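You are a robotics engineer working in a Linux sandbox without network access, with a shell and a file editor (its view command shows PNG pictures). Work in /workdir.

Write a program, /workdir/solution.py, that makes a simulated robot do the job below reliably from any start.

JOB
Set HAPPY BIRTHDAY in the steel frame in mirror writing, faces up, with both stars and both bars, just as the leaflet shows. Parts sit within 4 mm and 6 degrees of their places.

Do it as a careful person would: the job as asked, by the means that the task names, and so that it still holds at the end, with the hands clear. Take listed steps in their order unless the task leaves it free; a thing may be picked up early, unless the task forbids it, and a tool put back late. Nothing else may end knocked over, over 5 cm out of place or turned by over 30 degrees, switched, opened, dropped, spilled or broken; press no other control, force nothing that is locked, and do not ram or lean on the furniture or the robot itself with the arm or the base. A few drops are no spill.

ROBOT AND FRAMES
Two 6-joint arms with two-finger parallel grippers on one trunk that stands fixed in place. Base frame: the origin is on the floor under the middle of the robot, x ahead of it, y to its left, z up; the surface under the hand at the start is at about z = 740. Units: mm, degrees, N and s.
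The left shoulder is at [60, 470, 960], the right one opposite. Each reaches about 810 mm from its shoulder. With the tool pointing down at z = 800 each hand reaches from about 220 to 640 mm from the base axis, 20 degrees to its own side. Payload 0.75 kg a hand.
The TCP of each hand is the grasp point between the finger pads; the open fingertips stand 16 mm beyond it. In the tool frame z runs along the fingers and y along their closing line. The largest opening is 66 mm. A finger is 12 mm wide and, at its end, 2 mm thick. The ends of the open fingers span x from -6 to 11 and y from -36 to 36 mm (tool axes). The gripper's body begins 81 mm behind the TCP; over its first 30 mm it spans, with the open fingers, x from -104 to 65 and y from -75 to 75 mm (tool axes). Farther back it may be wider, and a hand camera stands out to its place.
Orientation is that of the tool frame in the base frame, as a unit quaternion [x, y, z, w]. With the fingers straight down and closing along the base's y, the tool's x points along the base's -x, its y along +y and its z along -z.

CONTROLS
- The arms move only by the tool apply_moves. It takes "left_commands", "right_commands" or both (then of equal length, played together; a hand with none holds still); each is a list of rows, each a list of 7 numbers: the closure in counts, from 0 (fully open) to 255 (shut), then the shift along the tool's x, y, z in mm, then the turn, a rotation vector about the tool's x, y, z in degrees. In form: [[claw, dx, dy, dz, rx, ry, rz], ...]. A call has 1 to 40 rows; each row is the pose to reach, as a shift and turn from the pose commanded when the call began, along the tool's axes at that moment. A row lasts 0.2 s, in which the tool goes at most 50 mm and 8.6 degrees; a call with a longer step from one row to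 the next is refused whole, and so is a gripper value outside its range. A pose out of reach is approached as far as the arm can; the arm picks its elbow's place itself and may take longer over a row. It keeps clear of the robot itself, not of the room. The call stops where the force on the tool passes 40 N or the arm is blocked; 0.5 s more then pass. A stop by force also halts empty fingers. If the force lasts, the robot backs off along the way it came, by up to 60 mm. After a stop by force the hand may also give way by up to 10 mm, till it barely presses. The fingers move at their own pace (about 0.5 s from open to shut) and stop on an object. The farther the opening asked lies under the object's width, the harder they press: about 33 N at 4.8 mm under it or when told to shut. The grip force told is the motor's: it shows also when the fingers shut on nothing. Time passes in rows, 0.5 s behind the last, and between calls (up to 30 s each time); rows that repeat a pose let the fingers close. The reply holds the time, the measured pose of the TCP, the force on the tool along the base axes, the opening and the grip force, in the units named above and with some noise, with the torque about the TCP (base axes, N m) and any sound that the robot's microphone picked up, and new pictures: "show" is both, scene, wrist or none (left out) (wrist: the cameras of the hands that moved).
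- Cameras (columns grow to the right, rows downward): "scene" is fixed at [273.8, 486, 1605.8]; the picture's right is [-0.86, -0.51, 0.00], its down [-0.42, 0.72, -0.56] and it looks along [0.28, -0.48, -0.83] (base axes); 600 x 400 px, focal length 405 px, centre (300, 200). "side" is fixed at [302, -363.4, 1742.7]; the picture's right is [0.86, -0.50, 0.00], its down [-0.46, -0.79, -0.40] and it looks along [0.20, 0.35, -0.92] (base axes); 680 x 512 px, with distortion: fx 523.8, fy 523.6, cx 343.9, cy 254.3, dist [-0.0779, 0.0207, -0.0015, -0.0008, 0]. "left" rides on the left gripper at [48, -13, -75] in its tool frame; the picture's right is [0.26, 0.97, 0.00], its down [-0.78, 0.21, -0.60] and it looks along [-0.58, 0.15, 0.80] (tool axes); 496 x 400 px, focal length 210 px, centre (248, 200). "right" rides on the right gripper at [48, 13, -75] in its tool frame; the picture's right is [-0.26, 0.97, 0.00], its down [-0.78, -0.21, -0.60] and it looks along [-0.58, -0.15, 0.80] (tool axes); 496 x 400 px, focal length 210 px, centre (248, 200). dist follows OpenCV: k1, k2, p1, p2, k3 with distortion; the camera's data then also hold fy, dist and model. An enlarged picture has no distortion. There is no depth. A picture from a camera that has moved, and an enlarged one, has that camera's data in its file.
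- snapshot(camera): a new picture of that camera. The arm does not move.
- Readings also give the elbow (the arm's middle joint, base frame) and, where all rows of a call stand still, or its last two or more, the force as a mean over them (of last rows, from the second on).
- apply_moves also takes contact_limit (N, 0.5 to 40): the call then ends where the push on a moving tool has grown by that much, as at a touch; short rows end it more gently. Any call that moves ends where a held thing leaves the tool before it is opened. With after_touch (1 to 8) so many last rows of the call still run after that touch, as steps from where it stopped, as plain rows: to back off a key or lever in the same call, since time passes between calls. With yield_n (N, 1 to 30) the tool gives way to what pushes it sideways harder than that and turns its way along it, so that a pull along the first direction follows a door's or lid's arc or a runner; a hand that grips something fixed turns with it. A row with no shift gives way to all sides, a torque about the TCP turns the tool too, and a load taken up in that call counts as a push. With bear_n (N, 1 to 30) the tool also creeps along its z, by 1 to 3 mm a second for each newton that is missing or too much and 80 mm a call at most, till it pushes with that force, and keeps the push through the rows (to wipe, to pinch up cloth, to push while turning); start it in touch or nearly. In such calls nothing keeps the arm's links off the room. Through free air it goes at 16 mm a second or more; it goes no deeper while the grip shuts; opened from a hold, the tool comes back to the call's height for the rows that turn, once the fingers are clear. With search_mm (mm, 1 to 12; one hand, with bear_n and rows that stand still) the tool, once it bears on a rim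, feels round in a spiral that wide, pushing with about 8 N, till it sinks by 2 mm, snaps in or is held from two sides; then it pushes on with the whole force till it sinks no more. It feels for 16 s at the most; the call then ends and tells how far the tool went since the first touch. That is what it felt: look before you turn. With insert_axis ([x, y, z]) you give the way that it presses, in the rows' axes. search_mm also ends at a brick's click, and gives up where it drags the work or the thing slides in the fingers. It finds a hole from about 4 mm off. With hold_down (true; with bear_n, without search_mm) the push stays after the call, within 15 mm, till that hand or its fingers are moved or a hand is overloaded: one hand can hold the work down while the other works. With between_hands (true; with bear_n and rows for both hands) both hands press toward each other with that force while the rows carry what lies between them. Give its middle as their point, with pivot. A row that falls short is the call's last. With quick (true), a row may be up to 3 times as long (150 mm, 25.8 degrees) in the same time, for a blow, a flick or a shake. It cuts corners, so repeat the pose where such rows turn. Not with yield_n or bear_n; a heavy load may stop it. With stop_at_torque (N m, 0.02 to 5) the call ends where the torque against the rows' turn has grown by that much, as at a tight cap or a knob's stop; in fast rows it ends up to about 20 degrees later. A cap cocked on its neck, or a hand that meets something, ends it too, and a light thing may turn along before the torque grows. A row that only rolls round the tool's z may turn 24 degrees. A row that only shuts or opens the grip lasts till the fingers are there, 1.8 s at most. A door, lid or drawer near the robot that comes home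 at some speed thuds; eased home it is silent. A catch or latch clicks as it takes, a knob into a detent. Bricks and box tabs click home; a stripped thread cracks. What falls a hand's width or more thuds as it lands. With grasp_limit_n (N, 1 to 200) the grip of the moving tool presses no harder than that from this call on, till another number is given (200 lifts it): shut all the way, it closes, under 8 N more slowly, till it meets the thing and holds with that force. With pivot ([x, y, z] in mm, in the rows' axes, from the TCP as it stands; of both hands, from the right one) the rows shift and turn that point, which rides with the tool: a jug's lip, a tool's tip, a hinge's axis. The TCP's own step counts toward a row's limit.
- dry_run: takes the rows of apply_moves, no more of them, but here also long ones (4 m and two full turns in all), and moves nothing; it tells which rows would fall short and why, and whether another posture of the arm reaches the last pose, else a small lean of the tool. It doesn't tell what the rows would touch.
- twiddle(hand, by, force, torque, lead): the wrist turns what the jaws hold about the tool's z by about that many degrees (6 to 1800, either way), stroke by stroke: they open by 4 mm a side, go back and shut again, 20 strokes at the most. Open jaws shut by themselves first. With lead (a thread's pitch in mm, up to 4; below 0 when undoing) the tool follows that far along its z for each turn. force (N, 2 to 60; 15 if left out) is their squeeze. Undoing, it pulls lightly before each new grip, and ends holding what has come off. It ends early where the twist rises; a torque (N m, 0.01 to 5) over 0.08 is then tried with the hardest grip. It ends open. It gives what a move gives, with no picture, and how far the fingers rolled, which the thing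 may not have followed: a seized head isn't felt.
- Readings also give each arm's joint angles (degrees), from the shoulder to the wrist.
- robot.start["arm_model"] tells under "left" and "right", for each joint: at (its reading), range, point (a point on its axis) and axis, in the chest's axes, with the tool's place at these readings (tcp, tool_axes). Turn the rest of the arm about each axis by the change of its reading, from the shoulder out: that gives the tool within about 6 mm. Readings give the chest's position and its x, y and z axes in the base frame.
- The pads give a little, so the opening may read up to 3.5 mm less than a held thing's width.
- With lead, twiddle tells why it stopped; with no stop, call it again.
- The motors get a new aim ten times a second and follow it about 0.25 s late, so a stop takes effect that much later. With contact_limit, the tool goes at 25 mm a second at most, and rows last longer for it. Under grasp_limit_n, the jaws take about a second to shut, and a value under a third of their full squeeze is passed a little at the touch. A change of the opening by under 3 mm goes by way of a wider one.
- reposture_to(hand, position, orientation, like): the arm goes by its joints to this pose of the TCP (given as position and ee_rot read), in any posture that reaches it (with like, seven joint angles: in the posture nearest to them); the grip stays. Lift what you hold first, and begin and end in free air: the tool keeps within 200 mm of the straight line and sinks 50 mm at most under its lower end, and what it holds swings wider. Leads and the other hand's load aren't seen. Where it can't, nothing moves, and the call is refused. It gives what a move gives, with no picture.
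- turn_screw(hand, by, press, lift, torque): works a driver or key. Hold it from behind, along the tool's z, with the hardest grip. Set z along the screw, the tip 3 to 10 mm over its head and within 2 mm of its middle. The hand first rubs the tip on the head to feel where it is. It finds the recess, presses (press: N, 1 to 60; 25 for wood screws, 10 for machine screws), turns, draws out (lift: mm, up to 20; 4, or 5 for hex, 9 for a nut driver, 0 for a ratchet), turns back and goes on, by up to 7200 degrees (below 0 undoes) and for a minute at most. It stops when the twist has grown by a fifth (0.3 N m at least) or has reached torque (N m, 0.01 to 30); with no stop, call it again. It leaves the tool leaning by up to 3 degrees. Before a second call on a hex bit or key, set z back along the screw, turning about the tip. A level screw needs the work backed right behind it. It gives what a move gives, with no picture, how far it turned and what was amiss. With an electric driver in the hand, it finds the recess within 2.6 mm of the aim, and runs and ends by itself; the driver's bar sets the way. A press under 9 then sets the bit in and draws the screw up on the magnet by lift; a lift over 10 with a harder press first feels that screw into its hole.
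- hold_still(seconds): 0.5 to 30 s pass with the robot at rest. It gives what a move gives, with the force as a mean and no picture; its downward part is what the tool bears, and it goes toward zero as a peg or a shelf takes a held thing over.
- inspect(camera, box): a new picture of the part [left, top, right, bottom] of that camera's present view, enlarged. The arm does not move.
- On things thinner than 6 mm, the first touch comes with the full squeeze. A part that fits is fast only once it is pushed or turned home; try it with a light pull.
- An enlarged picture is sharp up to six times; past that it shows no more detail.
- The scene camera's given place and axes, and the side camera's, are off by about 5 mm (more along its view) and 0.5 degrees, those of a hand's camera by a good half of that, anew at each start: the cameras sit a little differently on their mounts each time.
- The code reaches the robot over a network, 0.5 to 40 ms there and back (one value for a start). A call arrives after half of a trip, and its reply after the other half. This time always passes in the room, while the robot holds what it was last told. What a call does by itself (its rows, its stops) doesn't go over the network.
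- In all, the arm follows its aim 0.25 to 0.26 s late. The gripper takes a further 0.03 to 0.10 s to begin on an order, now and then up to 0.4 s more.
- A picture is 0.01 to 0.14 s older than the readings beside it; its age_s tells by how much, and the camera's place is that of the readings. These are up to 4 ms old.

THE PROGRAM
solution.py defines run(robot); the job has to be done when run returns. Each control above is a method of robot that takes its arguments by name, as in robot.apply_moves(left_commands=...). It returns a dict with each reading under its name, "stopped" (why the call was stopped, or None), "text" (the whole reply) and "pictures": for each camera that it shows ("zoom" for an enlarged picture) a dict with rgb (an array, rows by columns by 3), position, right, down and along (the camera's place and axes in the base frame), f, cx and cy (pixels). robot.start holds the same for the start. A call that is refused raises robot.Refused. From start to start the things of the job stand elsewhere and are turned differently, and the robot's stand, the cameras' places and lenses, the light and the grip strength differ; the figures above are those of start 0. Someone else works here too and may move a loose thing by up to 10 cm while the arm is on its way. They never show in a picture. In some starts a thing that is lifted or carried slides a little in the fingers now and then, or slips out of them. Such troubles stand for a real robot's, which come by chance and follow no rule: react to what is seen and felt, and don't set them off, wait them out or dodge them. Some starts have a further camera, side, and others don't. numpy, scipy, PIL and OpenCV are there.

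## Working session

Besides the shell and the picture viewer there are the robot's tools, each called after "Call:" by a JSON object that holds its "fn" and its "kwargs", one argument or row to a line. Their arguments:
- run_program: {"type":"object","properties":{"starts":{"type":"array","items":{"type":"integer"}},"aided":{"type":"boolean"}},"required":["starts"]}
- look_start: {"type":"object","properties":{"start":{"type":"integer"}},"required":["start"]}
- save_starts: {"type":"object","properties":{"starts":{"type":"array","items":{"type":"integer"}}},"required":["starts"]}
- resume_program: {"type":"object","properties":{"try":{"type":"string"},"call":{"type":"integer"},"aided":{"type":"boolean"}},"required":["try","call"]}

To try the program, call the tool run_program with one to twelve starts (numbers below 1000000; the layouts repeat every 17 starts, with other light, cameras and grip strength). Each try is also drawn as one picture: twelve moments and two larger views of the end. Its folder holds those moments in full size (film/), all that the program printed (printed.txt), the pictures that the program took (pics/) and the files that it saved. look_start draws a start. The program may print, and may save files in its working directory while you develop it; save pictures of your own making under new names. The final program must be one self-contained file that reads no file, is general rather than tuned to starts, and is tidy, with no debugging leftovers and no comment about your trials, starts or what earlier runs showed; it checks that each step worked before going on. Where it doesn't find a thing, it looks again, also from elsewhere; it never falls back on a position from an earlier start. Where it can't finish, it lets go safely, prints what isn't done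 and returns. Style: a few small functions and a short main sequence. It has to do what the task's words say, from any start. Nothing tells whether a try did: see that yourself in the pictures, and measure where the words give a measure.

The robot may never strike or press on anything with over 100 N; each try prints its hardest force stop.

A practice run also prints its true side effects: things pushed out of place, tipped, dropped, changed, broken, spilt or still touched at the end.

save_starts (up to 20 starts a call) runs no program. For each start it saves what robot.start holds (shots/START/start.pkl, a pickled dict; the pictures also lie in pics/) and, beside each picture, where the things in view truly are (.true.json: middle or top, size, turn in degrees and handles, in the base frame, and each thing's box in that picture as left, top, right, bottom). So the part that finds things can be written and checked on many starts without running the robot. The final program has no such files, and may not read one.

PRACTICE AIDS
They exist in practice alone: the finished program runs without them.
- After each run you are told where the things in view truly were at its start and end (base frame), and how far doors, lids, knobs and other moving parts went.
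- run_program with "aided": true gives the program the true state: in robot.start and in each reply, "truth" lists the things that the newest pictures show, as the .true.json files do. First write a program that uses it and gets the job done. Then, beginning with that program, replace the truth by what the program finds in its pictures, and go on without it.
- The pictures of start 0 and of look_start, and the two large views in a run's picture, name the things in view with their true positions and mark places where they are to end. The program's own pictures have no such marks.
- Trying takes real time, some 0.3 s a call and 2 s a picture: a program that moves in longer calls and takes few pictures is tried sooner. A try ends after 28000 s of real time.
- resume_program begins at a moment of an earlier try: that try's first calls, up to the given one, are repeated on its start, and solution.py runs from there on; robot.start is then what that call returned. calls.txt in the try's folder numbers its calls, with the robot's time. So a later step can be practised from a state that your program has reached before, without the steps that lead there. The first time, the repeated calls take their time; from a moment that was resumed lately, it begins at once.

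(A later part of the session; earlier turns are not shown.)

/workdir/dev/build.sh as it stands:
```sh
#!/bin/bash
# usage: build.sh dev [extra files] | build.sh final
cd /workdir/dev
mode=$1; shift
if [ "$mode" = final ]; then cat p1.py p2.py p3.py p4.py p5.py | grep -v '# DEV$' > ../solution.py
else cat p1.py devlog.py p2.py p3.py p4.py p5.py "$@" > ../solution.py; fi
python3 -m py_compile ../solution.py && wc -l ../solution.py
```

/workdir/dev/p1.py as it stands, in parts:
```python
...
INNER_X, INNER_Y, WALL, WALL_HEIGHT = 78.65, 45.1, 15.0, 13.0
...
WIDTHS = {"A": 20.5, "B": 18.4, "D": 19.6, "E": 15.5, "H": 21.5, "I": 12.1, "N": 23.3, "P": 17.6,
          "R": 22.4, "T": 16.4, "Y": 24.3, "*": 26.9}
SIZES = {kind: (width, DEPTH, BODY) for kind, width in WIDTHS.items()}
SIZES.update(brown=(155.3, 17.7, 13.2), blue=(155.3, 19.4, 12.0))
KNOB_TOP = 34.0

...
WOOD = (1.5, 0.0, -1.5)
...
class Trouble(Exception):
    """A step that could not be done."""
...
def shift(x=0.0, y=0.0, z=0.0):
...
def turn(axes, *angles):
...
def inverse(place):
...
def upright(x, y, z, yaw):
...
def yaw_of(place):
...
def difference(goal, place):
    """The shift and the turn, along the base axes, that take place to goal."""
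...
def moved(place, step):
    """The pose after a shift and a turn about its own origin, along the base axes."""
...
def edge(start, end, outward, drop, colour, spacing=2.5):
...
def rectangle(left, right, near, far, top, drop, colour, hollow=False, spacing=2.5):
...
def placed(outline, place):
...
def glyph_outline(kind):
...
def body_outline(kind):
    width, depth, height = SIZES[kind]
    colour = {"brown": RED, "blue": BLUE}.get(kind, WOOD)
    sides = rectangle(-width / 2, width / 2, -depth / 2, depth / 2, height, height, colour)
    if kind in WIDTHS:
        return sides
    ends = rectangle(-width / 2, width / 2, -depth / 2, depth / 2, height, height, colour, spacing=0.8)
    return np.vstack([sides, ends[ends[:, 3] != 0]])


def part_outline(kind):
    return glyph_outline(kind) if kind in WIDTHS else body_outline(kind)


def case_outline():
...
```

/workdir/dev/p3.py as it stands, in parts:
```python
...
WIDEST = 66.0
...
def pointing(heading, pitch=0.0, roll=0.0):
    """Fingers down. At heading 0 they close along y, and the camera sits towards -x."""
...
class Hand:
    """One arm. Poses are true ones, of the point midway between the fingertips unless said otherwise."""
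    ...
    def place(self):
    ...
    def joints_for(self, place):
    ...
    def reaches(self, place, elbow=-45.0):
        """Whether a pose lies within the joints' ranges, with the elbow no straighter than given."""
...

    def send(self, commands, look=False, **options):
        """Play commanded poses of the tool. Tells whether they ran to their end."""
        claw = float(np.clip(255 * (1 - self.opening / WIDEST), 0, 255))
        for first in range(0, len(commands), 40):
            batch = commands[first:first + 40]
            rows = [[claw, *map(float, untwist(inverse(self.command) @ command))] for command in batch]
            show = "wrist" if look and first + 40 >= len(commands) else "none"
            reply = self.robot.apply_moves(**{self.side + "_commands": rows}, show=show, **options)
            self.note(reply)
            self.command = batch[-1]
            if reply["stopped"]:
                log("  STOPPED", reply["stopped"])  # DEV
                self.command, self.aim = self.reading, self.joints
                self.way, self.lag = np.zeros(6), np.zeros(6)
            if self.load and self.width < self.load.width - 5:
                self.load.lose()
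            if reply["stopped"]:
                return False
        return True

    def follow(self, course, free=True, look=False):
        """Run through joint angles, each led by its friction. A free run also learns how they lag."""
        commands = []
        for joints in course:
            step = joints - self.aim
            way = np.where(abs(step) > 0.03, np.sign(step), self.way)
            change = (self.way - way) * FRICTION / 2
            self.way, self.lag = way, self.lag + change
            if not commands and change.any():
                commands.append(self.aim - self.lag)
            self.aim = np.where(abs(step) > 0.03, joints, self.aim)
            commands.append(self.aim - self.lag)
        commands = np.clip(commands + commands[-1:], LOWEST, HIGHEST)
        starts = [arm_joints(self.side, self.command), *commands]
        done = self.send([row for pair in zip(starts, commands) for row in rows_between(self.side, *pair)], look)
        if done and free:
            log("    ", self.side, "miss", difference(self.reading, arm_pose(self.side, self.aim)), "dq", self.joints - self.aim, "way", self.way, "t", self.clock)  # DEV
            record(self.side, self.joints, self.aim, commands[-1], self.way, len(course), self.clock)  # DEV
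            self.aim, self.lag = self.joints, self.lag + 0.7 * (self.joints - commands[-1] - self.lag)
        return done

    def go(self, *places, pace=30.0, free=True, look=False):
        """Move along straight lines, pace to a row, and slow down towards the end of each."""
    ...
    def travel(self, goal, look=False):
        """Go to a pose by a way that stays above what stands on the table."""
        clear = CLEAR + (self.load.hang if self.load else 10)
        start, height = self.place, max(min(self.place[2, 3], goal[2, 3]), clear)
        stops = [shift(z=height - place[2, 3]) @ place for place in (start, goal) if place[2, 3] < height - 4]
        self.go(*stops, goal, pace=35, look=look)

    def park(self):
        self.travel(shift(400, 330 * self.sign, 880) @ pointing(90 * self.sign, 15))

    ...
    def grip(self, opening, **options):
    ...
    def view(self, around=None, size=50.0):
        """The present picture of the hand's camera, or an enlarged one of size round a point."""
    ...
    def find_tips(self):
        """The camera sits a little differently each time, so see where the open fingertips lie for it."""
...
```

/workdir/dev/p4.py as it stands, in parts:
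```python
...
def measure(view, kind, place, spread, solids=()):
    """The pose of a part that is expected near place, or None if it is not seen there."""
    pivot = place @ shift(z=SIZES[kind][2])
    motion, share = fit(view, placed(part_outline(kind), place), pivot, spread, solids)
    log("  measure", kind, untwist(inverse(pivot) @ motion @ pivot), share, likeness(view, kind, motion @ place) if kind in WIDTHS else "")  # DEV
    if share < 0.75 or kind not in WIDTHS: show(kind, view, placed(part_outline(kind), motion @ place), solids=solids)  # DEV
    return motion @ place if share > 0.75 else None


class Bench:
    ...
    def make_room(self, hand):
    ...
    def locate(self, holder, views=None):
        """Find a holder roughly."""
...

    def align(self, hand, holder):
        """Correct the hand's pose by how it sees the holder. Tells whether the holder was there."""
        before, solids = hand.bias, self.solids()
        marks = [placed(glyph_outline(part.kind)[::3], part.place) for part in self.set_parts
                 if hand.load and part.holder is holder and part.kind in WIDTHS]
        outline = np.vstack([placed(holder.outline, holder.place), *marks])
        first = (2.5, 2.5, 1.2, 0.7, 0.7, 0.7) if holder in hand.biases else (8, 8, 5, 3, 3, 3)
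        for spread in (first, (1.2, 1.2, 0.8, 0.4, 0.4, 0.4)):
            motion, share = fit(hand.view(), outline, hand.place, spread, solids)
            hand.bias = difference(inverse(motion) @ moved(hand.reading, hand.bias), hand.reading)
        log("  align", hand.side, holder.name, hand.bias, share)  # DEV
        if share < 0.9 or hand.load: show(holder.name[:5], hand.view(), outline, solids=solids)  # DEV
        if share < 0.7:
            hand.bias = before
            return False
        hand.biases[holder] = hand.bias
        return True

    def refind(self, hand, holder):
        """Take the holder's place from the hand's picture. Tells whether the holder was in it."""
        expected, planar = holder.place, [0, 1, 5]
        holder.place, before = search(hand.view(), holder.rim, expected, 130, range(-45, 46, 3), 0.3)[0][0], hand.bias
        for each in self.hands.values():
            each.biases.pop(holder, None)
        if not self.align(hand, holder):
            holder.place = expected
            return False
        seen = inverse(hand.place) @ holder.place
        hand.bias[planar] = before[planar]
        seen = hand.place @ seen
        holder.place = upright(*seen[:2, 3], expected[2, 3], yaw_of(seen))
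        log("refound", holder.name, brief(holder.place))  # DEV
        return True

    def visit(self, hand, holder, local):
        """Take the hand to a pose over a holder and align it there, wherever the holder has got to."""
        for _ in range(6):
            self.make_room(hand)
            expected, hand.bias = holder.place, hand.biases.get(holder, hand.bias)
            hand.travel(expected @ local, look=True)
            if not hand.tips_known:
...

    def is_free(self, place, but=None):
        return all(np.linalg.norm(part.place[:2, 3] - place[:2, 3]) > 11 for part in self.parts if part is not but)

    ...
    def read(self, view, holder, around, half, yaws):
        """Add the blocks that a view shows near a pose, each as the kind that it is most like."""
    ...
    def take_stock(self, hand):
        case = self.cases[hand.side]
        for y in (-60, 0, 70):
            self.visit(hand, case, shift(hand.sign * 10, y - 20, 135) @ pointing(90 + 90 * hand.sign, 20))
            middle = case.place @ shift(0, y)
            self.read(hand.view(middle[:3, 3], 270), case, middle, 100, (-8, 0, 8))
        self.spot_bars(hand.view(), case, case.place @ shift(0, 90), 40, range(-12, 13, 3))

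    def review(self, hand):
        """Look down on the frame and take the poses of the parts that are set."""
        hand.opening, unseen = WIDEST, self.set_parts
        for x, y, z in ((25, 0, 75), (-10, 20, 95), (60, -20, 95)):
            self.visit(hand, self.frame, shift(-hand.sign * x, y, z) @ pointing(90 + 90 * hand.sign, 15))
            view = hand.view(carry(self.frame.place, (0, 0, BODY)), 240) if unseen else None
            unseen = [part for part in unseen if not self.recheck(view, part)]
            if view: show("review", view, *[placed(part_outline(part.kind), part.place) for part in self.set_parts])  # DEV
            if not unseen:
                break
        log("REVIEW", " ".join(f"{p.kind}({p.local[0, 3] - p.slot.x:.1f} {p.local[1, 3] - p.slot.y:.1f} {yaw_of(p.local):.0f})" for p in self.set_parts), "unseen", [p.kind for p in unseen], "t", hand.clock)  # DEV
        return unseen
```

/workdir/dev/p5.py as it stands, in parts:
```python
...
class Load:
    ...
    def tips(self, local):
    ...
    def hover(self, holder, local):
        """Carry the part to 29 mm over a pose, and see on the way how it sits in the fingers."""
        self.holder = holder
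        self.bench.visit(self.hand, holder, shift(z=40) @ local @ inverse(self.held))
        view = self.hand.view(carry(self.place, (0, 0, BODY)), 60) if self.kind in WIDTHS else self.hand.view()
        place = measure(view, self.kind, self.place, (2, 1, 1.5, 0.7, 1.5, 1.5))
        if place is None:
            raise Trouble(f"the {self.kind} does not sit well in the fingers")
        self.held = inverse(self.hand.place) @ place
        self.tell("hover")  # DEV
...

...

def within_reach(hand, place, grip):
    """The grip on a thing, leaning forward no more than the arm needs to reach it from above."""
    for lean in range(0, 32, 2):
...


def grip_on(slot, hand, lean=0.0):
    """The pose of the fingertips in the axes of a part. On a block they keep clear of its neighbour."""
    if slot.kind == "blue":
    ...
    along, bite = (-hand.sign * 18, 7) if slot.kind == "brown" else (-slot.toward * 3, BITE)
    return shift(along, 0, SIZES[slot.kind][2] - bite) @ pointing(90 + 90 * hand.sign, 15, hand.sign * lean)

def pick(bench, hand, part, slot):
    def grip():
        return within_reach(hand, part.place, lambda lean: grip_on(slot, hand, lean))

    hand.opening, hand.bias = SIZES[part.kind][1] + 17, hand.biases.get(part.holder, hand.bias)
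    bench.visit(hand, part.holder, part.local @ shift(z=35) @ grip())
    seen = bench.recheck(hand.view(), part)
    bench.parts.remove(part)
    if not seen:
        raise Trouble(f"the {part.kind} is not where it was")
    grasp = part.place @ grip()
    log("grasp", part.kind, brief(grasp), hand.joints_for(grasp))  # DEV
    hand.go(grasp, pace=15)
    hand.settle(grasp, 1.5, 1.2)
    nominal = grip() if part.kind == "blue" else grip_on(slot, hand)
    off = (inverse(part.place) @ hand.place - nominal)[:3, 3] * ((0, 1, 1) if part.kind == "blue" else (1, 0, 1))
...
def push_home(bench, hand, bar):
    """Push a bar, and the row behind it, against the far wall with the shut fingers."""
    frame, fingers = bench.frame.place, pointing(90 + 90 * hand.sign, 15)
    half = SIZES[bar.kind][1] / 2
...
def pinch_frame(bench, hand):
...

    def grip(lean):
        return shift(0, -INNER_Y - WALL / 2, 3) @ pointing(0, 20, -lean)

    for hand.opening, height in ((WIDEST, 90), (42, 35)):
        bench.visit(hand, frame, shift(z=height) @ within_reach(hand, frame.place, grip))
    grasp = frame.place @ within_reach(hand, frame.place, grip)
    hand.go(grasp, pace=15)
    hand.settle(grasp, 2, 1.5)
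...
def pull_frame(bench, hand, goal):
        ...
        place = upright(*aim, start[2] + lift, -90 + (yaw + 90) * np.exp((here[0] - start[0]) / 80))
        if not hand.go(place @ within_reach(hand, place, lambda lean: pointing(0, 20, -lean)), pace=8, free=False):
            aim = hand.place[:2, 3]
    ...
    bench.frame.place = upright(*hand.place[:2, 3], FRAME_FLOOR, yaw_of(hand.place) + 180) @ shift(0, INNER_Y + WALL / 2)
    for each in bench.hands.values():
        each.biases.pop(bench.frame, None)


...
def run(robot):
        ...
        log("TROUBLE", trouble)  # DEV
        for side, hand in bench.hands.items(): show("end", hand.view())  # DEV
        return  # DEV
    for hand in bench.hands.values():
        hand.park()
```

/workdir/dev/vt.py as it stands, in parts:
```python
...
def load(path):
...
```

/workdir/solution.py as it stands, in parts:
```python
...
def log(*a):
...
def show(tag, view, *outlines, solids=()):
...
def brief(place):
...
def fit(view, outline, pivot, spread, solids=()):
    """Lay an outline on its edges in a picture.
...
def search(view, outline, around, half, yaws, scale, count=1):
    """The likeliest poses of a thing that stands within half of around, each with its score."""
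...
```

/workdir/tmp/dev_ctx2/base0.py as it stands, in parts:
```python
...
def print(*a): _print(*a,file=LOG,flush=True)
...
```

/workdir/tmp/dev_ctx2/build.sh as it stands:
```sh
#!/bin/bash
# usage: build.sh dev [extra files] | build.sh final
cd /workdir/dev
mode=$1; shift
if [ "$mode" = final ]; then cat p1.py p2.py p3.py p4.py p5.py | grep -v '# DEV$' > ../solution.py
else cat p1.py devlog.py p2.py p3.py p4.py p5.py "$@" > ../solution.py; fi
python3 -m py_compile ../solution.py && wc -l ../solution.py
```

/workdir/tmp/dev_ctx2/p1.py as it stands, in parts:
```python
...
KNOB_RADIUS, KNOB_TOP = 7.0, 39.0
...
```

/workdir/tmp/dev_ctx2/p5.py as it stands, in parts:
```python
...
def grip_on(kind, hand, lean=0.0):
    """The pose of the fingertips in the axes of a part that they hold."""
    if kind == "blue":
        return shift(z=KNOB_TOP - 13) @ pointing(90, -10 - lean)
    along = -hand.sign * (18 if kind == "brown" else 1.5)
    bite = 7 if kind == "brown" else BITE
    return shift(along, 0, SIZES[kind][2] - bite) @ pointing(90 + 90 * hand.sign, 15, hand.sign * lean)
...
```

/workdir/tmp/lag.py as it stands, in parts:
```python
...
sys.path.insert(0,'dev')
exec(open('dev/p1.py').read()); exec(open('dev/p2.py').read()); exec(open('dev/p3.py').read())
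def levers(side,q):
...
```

View /workdir/tmp/g1.png

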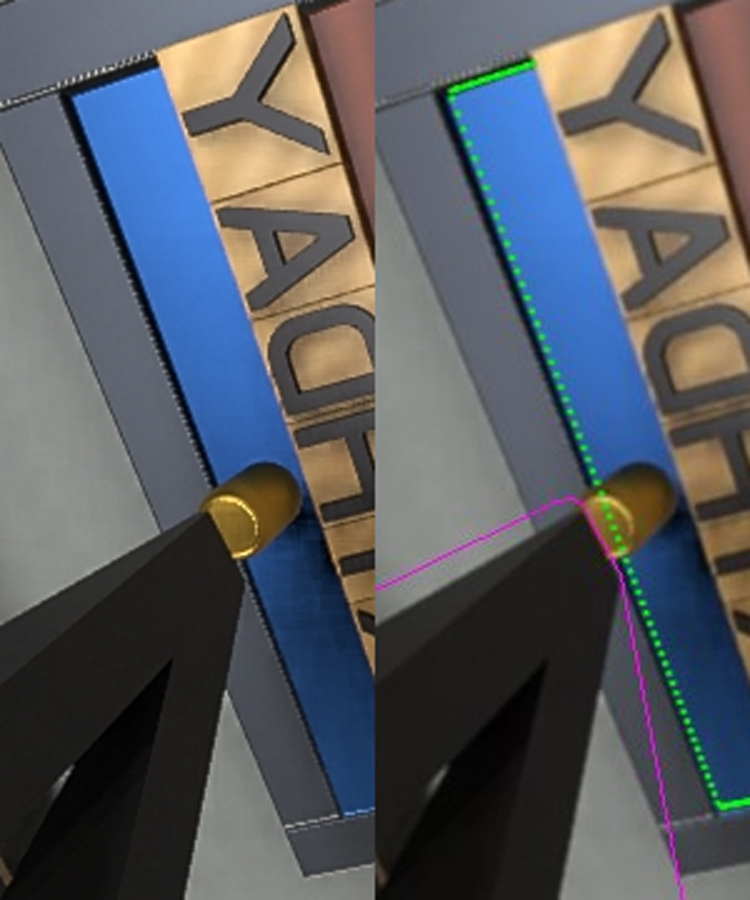

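```bash
cd /workdir; cp -r dev tmp/dev_ctx3; python3 - <<'E'
import re
def sub(f,a,b):
    s=open(f).read(); assert s.count(a)==1,(f,a,s.count(a)); open(f,'w').write(s.replace(a,b))
sub('dev/p1.py','''    ends = rectangle(-width / 2, width / 2, -depth / 2, depth / 2, height, height, colour, spacing=0.8)
    return np.vstack([sides, ends[ends[:, 3] != 0]])
''','''    ends = rectangle(-width / 2, width / 2, -depth / 2, depth / 2, height, height, colour, spacing=0.8)
    return np.vstack([sides, ends[ends[:, 3] != 0]])


def knob_outline():
    rim = edge((KNOB_RADIUS, -1, KNOB_TOP), (KNOB_RADIUS, 1, KNOB_TOP), (1, 0, 0), KNOB_TOP - SIZES["blue"][2], WOOD)
    return np.vstack([placed(rim, turn("z", angle)) for angle in range(0, 360, 12)])
''')
sub('dev/p1.py','''    return glyph_outline(kind) if kind in WIDTHS else body_outline(kind)
''','''    if kind == "blue":
        return np.vstack([body_outline(kind), knob_outline()])
    return glyph_outline(kind) if kind in WIDTHS else body_outline(kind)
''')
sub('dev/p1.py','KNOB_TOP = 34.0','KNOB_TOP, KNOB_RADIUS = 34.0, 6.7')
sub('dev/p3.py','self.lag + 0.7 * (self.joints - commands[-1] - self.lag)','self.lag + 0.7 * np.clip(self.joints - commands[-1] - self.lag, -1.2, 1.2)')
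sub('dev/p3.py','''        self.go(*stops, goal, pace=35, look=look)
''','''        self.go(*stops, goal, pace=35, look=look)
        if np.linalg.norm(difference(goal, self.place)[:3]) > 15:
            self.go(goal, look=look)
''')
s=open('dev/p4.py').read()
a=s.index('    def align(self, hand, holder):'); b=s.index('    def is_free(')
s=s[:a]+'''    def align(self, hand, holder):
        """Correct the hand's pose by how it sees the holder. Tells whether the holder was there."""
        before, solids = hand.bias, self.solids()
        marks = [placed(glyph_outline(part.kind)[::3], part.place) for part in self.set_parts
                 if hand.load and part.holder is holder and part.kind in WIDTHS]
        outline = np.vstack([placed(holder.outline, holder.place), *marks])
        near, far = (2.5, 2.5, 1.2, 0.7, 0.7, 0.7), (8, 8, 5, 3, 3, 3)
        for first in (near, far) if holder in hand.biases else (far,):
            for spread in (first, (1.2, 1.2, 0.8, 0.4, 0.4, 0.4)):
                motion, share = fit(hand.view(), outline, hand.place, spread, solids)
                hand.bias = difference(inverse(motion) @ moved(hand.reading, hand.bias), hand.reading)
            log("  align", hand.side, holder.name, hand.bias, share)  # DEV
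            if share < 0.9 or hand.load: show(holder.name[:5], hand.view(), outline, solids=solids)  # DEV
            if share > 0.78:
                hand.biases[holder] = hand.bias
                return True
            hand.bias = before
        return False

    def forget(self, holder):
        for hand in self.hands.values():
            hand.biases.pop(holder, None)

    def refind(self, hand, holder):
        """Take a holder's place from a view of all of it."""
        self.forget(holder)
        for _ in range(3):
            expected, before, planar = holder.place, hand.bias, [0, 1, 5]
            hand.travel(hand.overlook(expected, 135), look=True)
            if not hand.tips_known:
                hand.find_tips()
            holder.place = search(hand.view(), holder.rim, expected, 130, range(-45, 46, 3), 0.3)[0][0]
            if self.align(hand, holder):
                seen = inverse(hand.place) @ holder.place
                hand.bias[planar] = before[planar]
                seen = hand.place @ seen
                holder.place = upright(*seen[:2, 3], expected[2, 3], yaw_of(seen))
                log("refound", holder.name, brief(holder.place))  # DEV
                return
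            self.locate(holder)
        raise Trouble(f"the {hand.side} hand does not see the {holder.name}")

    def visit(self, hand, holder, aim):
        """Take the hand to the pose aim() by a holder and align it there, wherever the holder has got to."""
        self.make_room(hand)
        for attempt in range(3):
            if attempt or not any(holder in each.biases for each in self.hands.values()):
                self.refind(hand, holder)
            hand.bias = hand.biases.get(holder, hand.bias)
            hand.travel(aim(), look=True)
            if self.align(hand, holder):
                return
        raise Trouble(f"the {hand.side} hand does not see the {holder.name}")

'''+s[b:]
open('dev/p4.py','w').write(s)
sub('dev/p4.py','''            self.visit(hand, case, shift(hand.sign * 10, y - 20, 135) @ pointing(90 + 90 * hand.sign, 20))
''','''            self.visit(hand, case, lambda: hand.overlook(case.place @ shift(0, y), 135))
''')
sub('dev/p4.py','''            self.visit(hand, self.frame, shift(-hand.sign * x, y, z) @ pointing(90 + 90 * hand.sign, 15))
''','''            self.visit(hand, self.frame, lambda: self.frame.place @ shift(-hand.sign * x, y, z) @ hand.fingers(15))
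''')
sub('dev/p4.py','''    return motion @ place if share > 0.75 else None''','''    return motion @ place if share > (0.75 if kind in WIDTHS else 0.65) else None''')
sub('dev/p3.py','''    def send(self, commands''','''    def fingers(self, pitch, lean=0.0):
        """Fingers down and closing along y, with the camera on the hand's own side; lean turns them ahead."""
        return pointing(90 + 90 * self.sign, pitch, self.sign * lean)

    def within_reach(self, grip):
        """The pose grip(lean), leaning ahead no more than the arm needs to reach it from above."""
        for lean in range(0, 32, 2):
            if all(self.reaches(shift(z=z) @ grip(lean), -40 - 0.6 * lean) for z in (0, 35)):
                return grip(lean)
        raise Trouble(f"the {self.side} hand does not reach that far")

    def overlook(self, place, height):
        """A pose from which the camera looks down on a place."""
        spot = upright(*place[:3, 3], -90)
        return self.within_reach(lambda lean: spot @ turn("x", lean) @ shift(self.sign * 10, -20, height) @ self.fingers(20))

    def send(self, commands''')
sub('dev/p5.py','self.bench.visit(self.hand, holder, shift(z=40) @ local @ inverse(self.held))','self.bench.visit(self.hand, holder, lambda: self.tips(shift(z=40) @ local))')
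s=open('dev/p5.py').read()
a=s.index('def within_reach('); b=s.index('def grip_on(')
s=s[:a]+s[b:]
open('dev/p5.py','w').write(s)
sub('dev/p5.py','pointing(90 + 90 * hand.sign, 15, hand.sign * lean)','hand.fingers(15, lean)')
sub('dev/p5.py','''        return within_reach(hand, part.place, lambda lean: grip_on(slot, hand, lean))''','''        return hand.within_reach(lambda lean: part.place @ grip_on(slot, hand, lean))''')
sub('dev/p5.py','bench.visit(hand, part.holder, part.local @ shift(z=35) @ grip())','bench.visit(hand, part.holder, lambda: shift(z=35) @ grip())')
sub('dev/p5.py','    grasp = part.place @ grip()\n','    grasp = grip()\n')
sub('dev/p5.py','nominal = grip() if part.kind','nominal = inverse(part.place) @ grasp if part.kind')
sub('dev/p5.py','bench.frame.place, pointing(90 + 90 * hand.sign, 15)','bench.frame.place, hand.fingers(15)')
sub('dev/p5.py','''    def grip(lean):
        return shift(0, -INNER_Y - WALL / 2, 3) @ pointing(0, 20, -lean)

    for hand.opening, height in ((WIDEST, 90), (42, 35)):
        bench.visit(hand, frame, shift(z=height) @ within_reach(hand, frame.place, grip))
    grasp = frame.place @ within_reach(hand, frame.place, grip)
''','''    def grip():
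        return hand.within_reach(lambda lean: frame.place @ shift(0, -INNER_Y - WALL / 2, 3) @ hand.fingers(20, lean))

    hand.opening = 42
    bench.visit(hand, frame, lambda: shift(z=35) @ grip())
    grasp = grip()
''')
sub('dev/p5.py','hand.go(place @ within_reach(hand, place, lambda lean: pointing(0, 20, -lean)), pace=8','hand.go(hand.within_reach(lambda lean: place @ hand.fingers(20, lean)), pace=8')
sub('dev/p5.py','''    for each in bench.hands.values():
        each.biases.pop(bench.frame, None)
''','''    bench.forget(bench.frame)
''')
sub('dev/p5.py','''        for side, hand in bench.hands.items(): show("end", hand.view())  # DEV
''','''        for side, hand in bench.hands.items(): show("end", hand.view())  # DEV
        log("THE END")  # DEV
''')
E
dev/build.sh dev; python3 - <<'E'
import sys,pickle; sys.path.insert(0,'/workdir')
import os; os.chdir('/workdir/tmp')
import solution as S, numpy as np
class R: start=pickle.load(open('/workdir/shots/3/start.pkl','rb'))
for side in S.SIDES:
    h=S.Hand(R,side)
    for x,y in ((450,250),(570,220),(640,220),(680,200),(700,300),(720,200),(520,0),(600,0),(620,-60),(300,0)):
        try:
            p=h.overlook(S.shift(x,y*h.sign,748),135); print(side,x,y,S.brief(p),h.joints_for(p))
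        except S.Trouble as t: print(side,x,y,t)
E
```

```text
1119 ../solution.py
left 450 250 [430. 240. 883. 180. -20. -90.] [ -22.38   15.74   13.79  -22.77   54.8  -100.06]
left 570 220 [550. 210. 883. 180. -20. -90.] [ -20.41   38.08  -23.69  -20.     69.57 -104.37]
left 640 220 [ 606.    210.    880.17 -173.62  -19.89  -92.18] [ -19.16   46.44  -38.28  -17.98   70.39 -103.73]
left 680 200 [ 627.93  190.    874.15 -165.14  -19.38  -95.03] [ -21.3    47.35  -37.88  -15.63   61.22 -103.59]
left 700 300 [ 652.37  290.    875.89 -167.25  -19.54  -94.33] [-10.53  47.97 -39.7  -19.    67.4  -93.27]
left 720 200 [ 655.03  190.    868.02 -158.83  -18.75  -97.1 ] [ -21.04   49.81  -40.17  -14.3    55.61 -101.97]
left 520 0 [ 476.86  -10.    877.48 -169.37  -19.68  -93.62] [ -46.5    46.36  -37.23   -7.78   59.82 -132.06]
left 600 0 [ 535.03  -10.    868.02 -158.83  -18.75  -97.1 ] [ -44.74   52.33  -44.98   -1.18   54.68 -130.73]
left 620 -60 the left hand does not reach that far
left 300 0 [280. -10. 883. 180. -20. -90.] [ -61.33   25.58   -1.99  -12.49   49.37 -144.6 ]
right 450 250 [ 430. -240.  883. -180.  -20.   90.] [ 22.38  15.74  13.79  22.77  54.8  100.06]
right 570 220 [ 550. -210.  883. -180.  -20.   90.] [ 20.41  38.08 -23.69  20.    69.57 104.37]
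right 640 220 [ 606.   -210.    880.17  173.62  -19.89   92.18] [ 19.16  46.44 -38.28  17.98  70.39 103.73]
right 680 200 [ 627.93 -190.    874.15  165.14  -19.38   95.03] [ 21.3   47.35 -37.88  15.63  61.22 103.59]
right 700 300 [ 652.37 -290.    875.89  167.25  -19.54   94.33] [ 10.53  47.97 -39.7   19.    67.4   93.27]
right 720 200 [ 655.03 -190.    868.02  158.83  -18.75   97.1 ] [ 21.04  49.81 -40.17  14.3   55.61 101.97]
right 520 0 [476.86  10.   877.48 169.37 -19.68  93.62] [ 46.5   46.36 -37.23   7.78  59.82 132.06]
right 600 0 [535.03  10.   868.02 158.83 -18.75  97.1 ] [ 44.74  52.33 -44.98   1.18  54.68 130.73]
right 620 -60 the right hand does not reach that far
right 300 0 [ 280.   10.  883. -180.  -20.   90.] [ 61.33  25.58  -1.99  12.49  49.37 144.6 ]
```

```bash
cd /workdir; sed -i 's/shift(self.sign \* 10, -20, height) @ self.fingers(20))/shift(self.sign * (10 - lean), -20 - lean, height) @ self.fingers(20))/' dev/p3.py; grep -n "self.sign \* (10" dev/p3.py; dev/build.sh dev
```

```text
86:        return self.within_reach(lambda lean: spot @ turn("x", lean) @ shift(self.sign * (10 - lean), -20 - lean, height) @ self.fingers(20))
1119 ../solution.py
```

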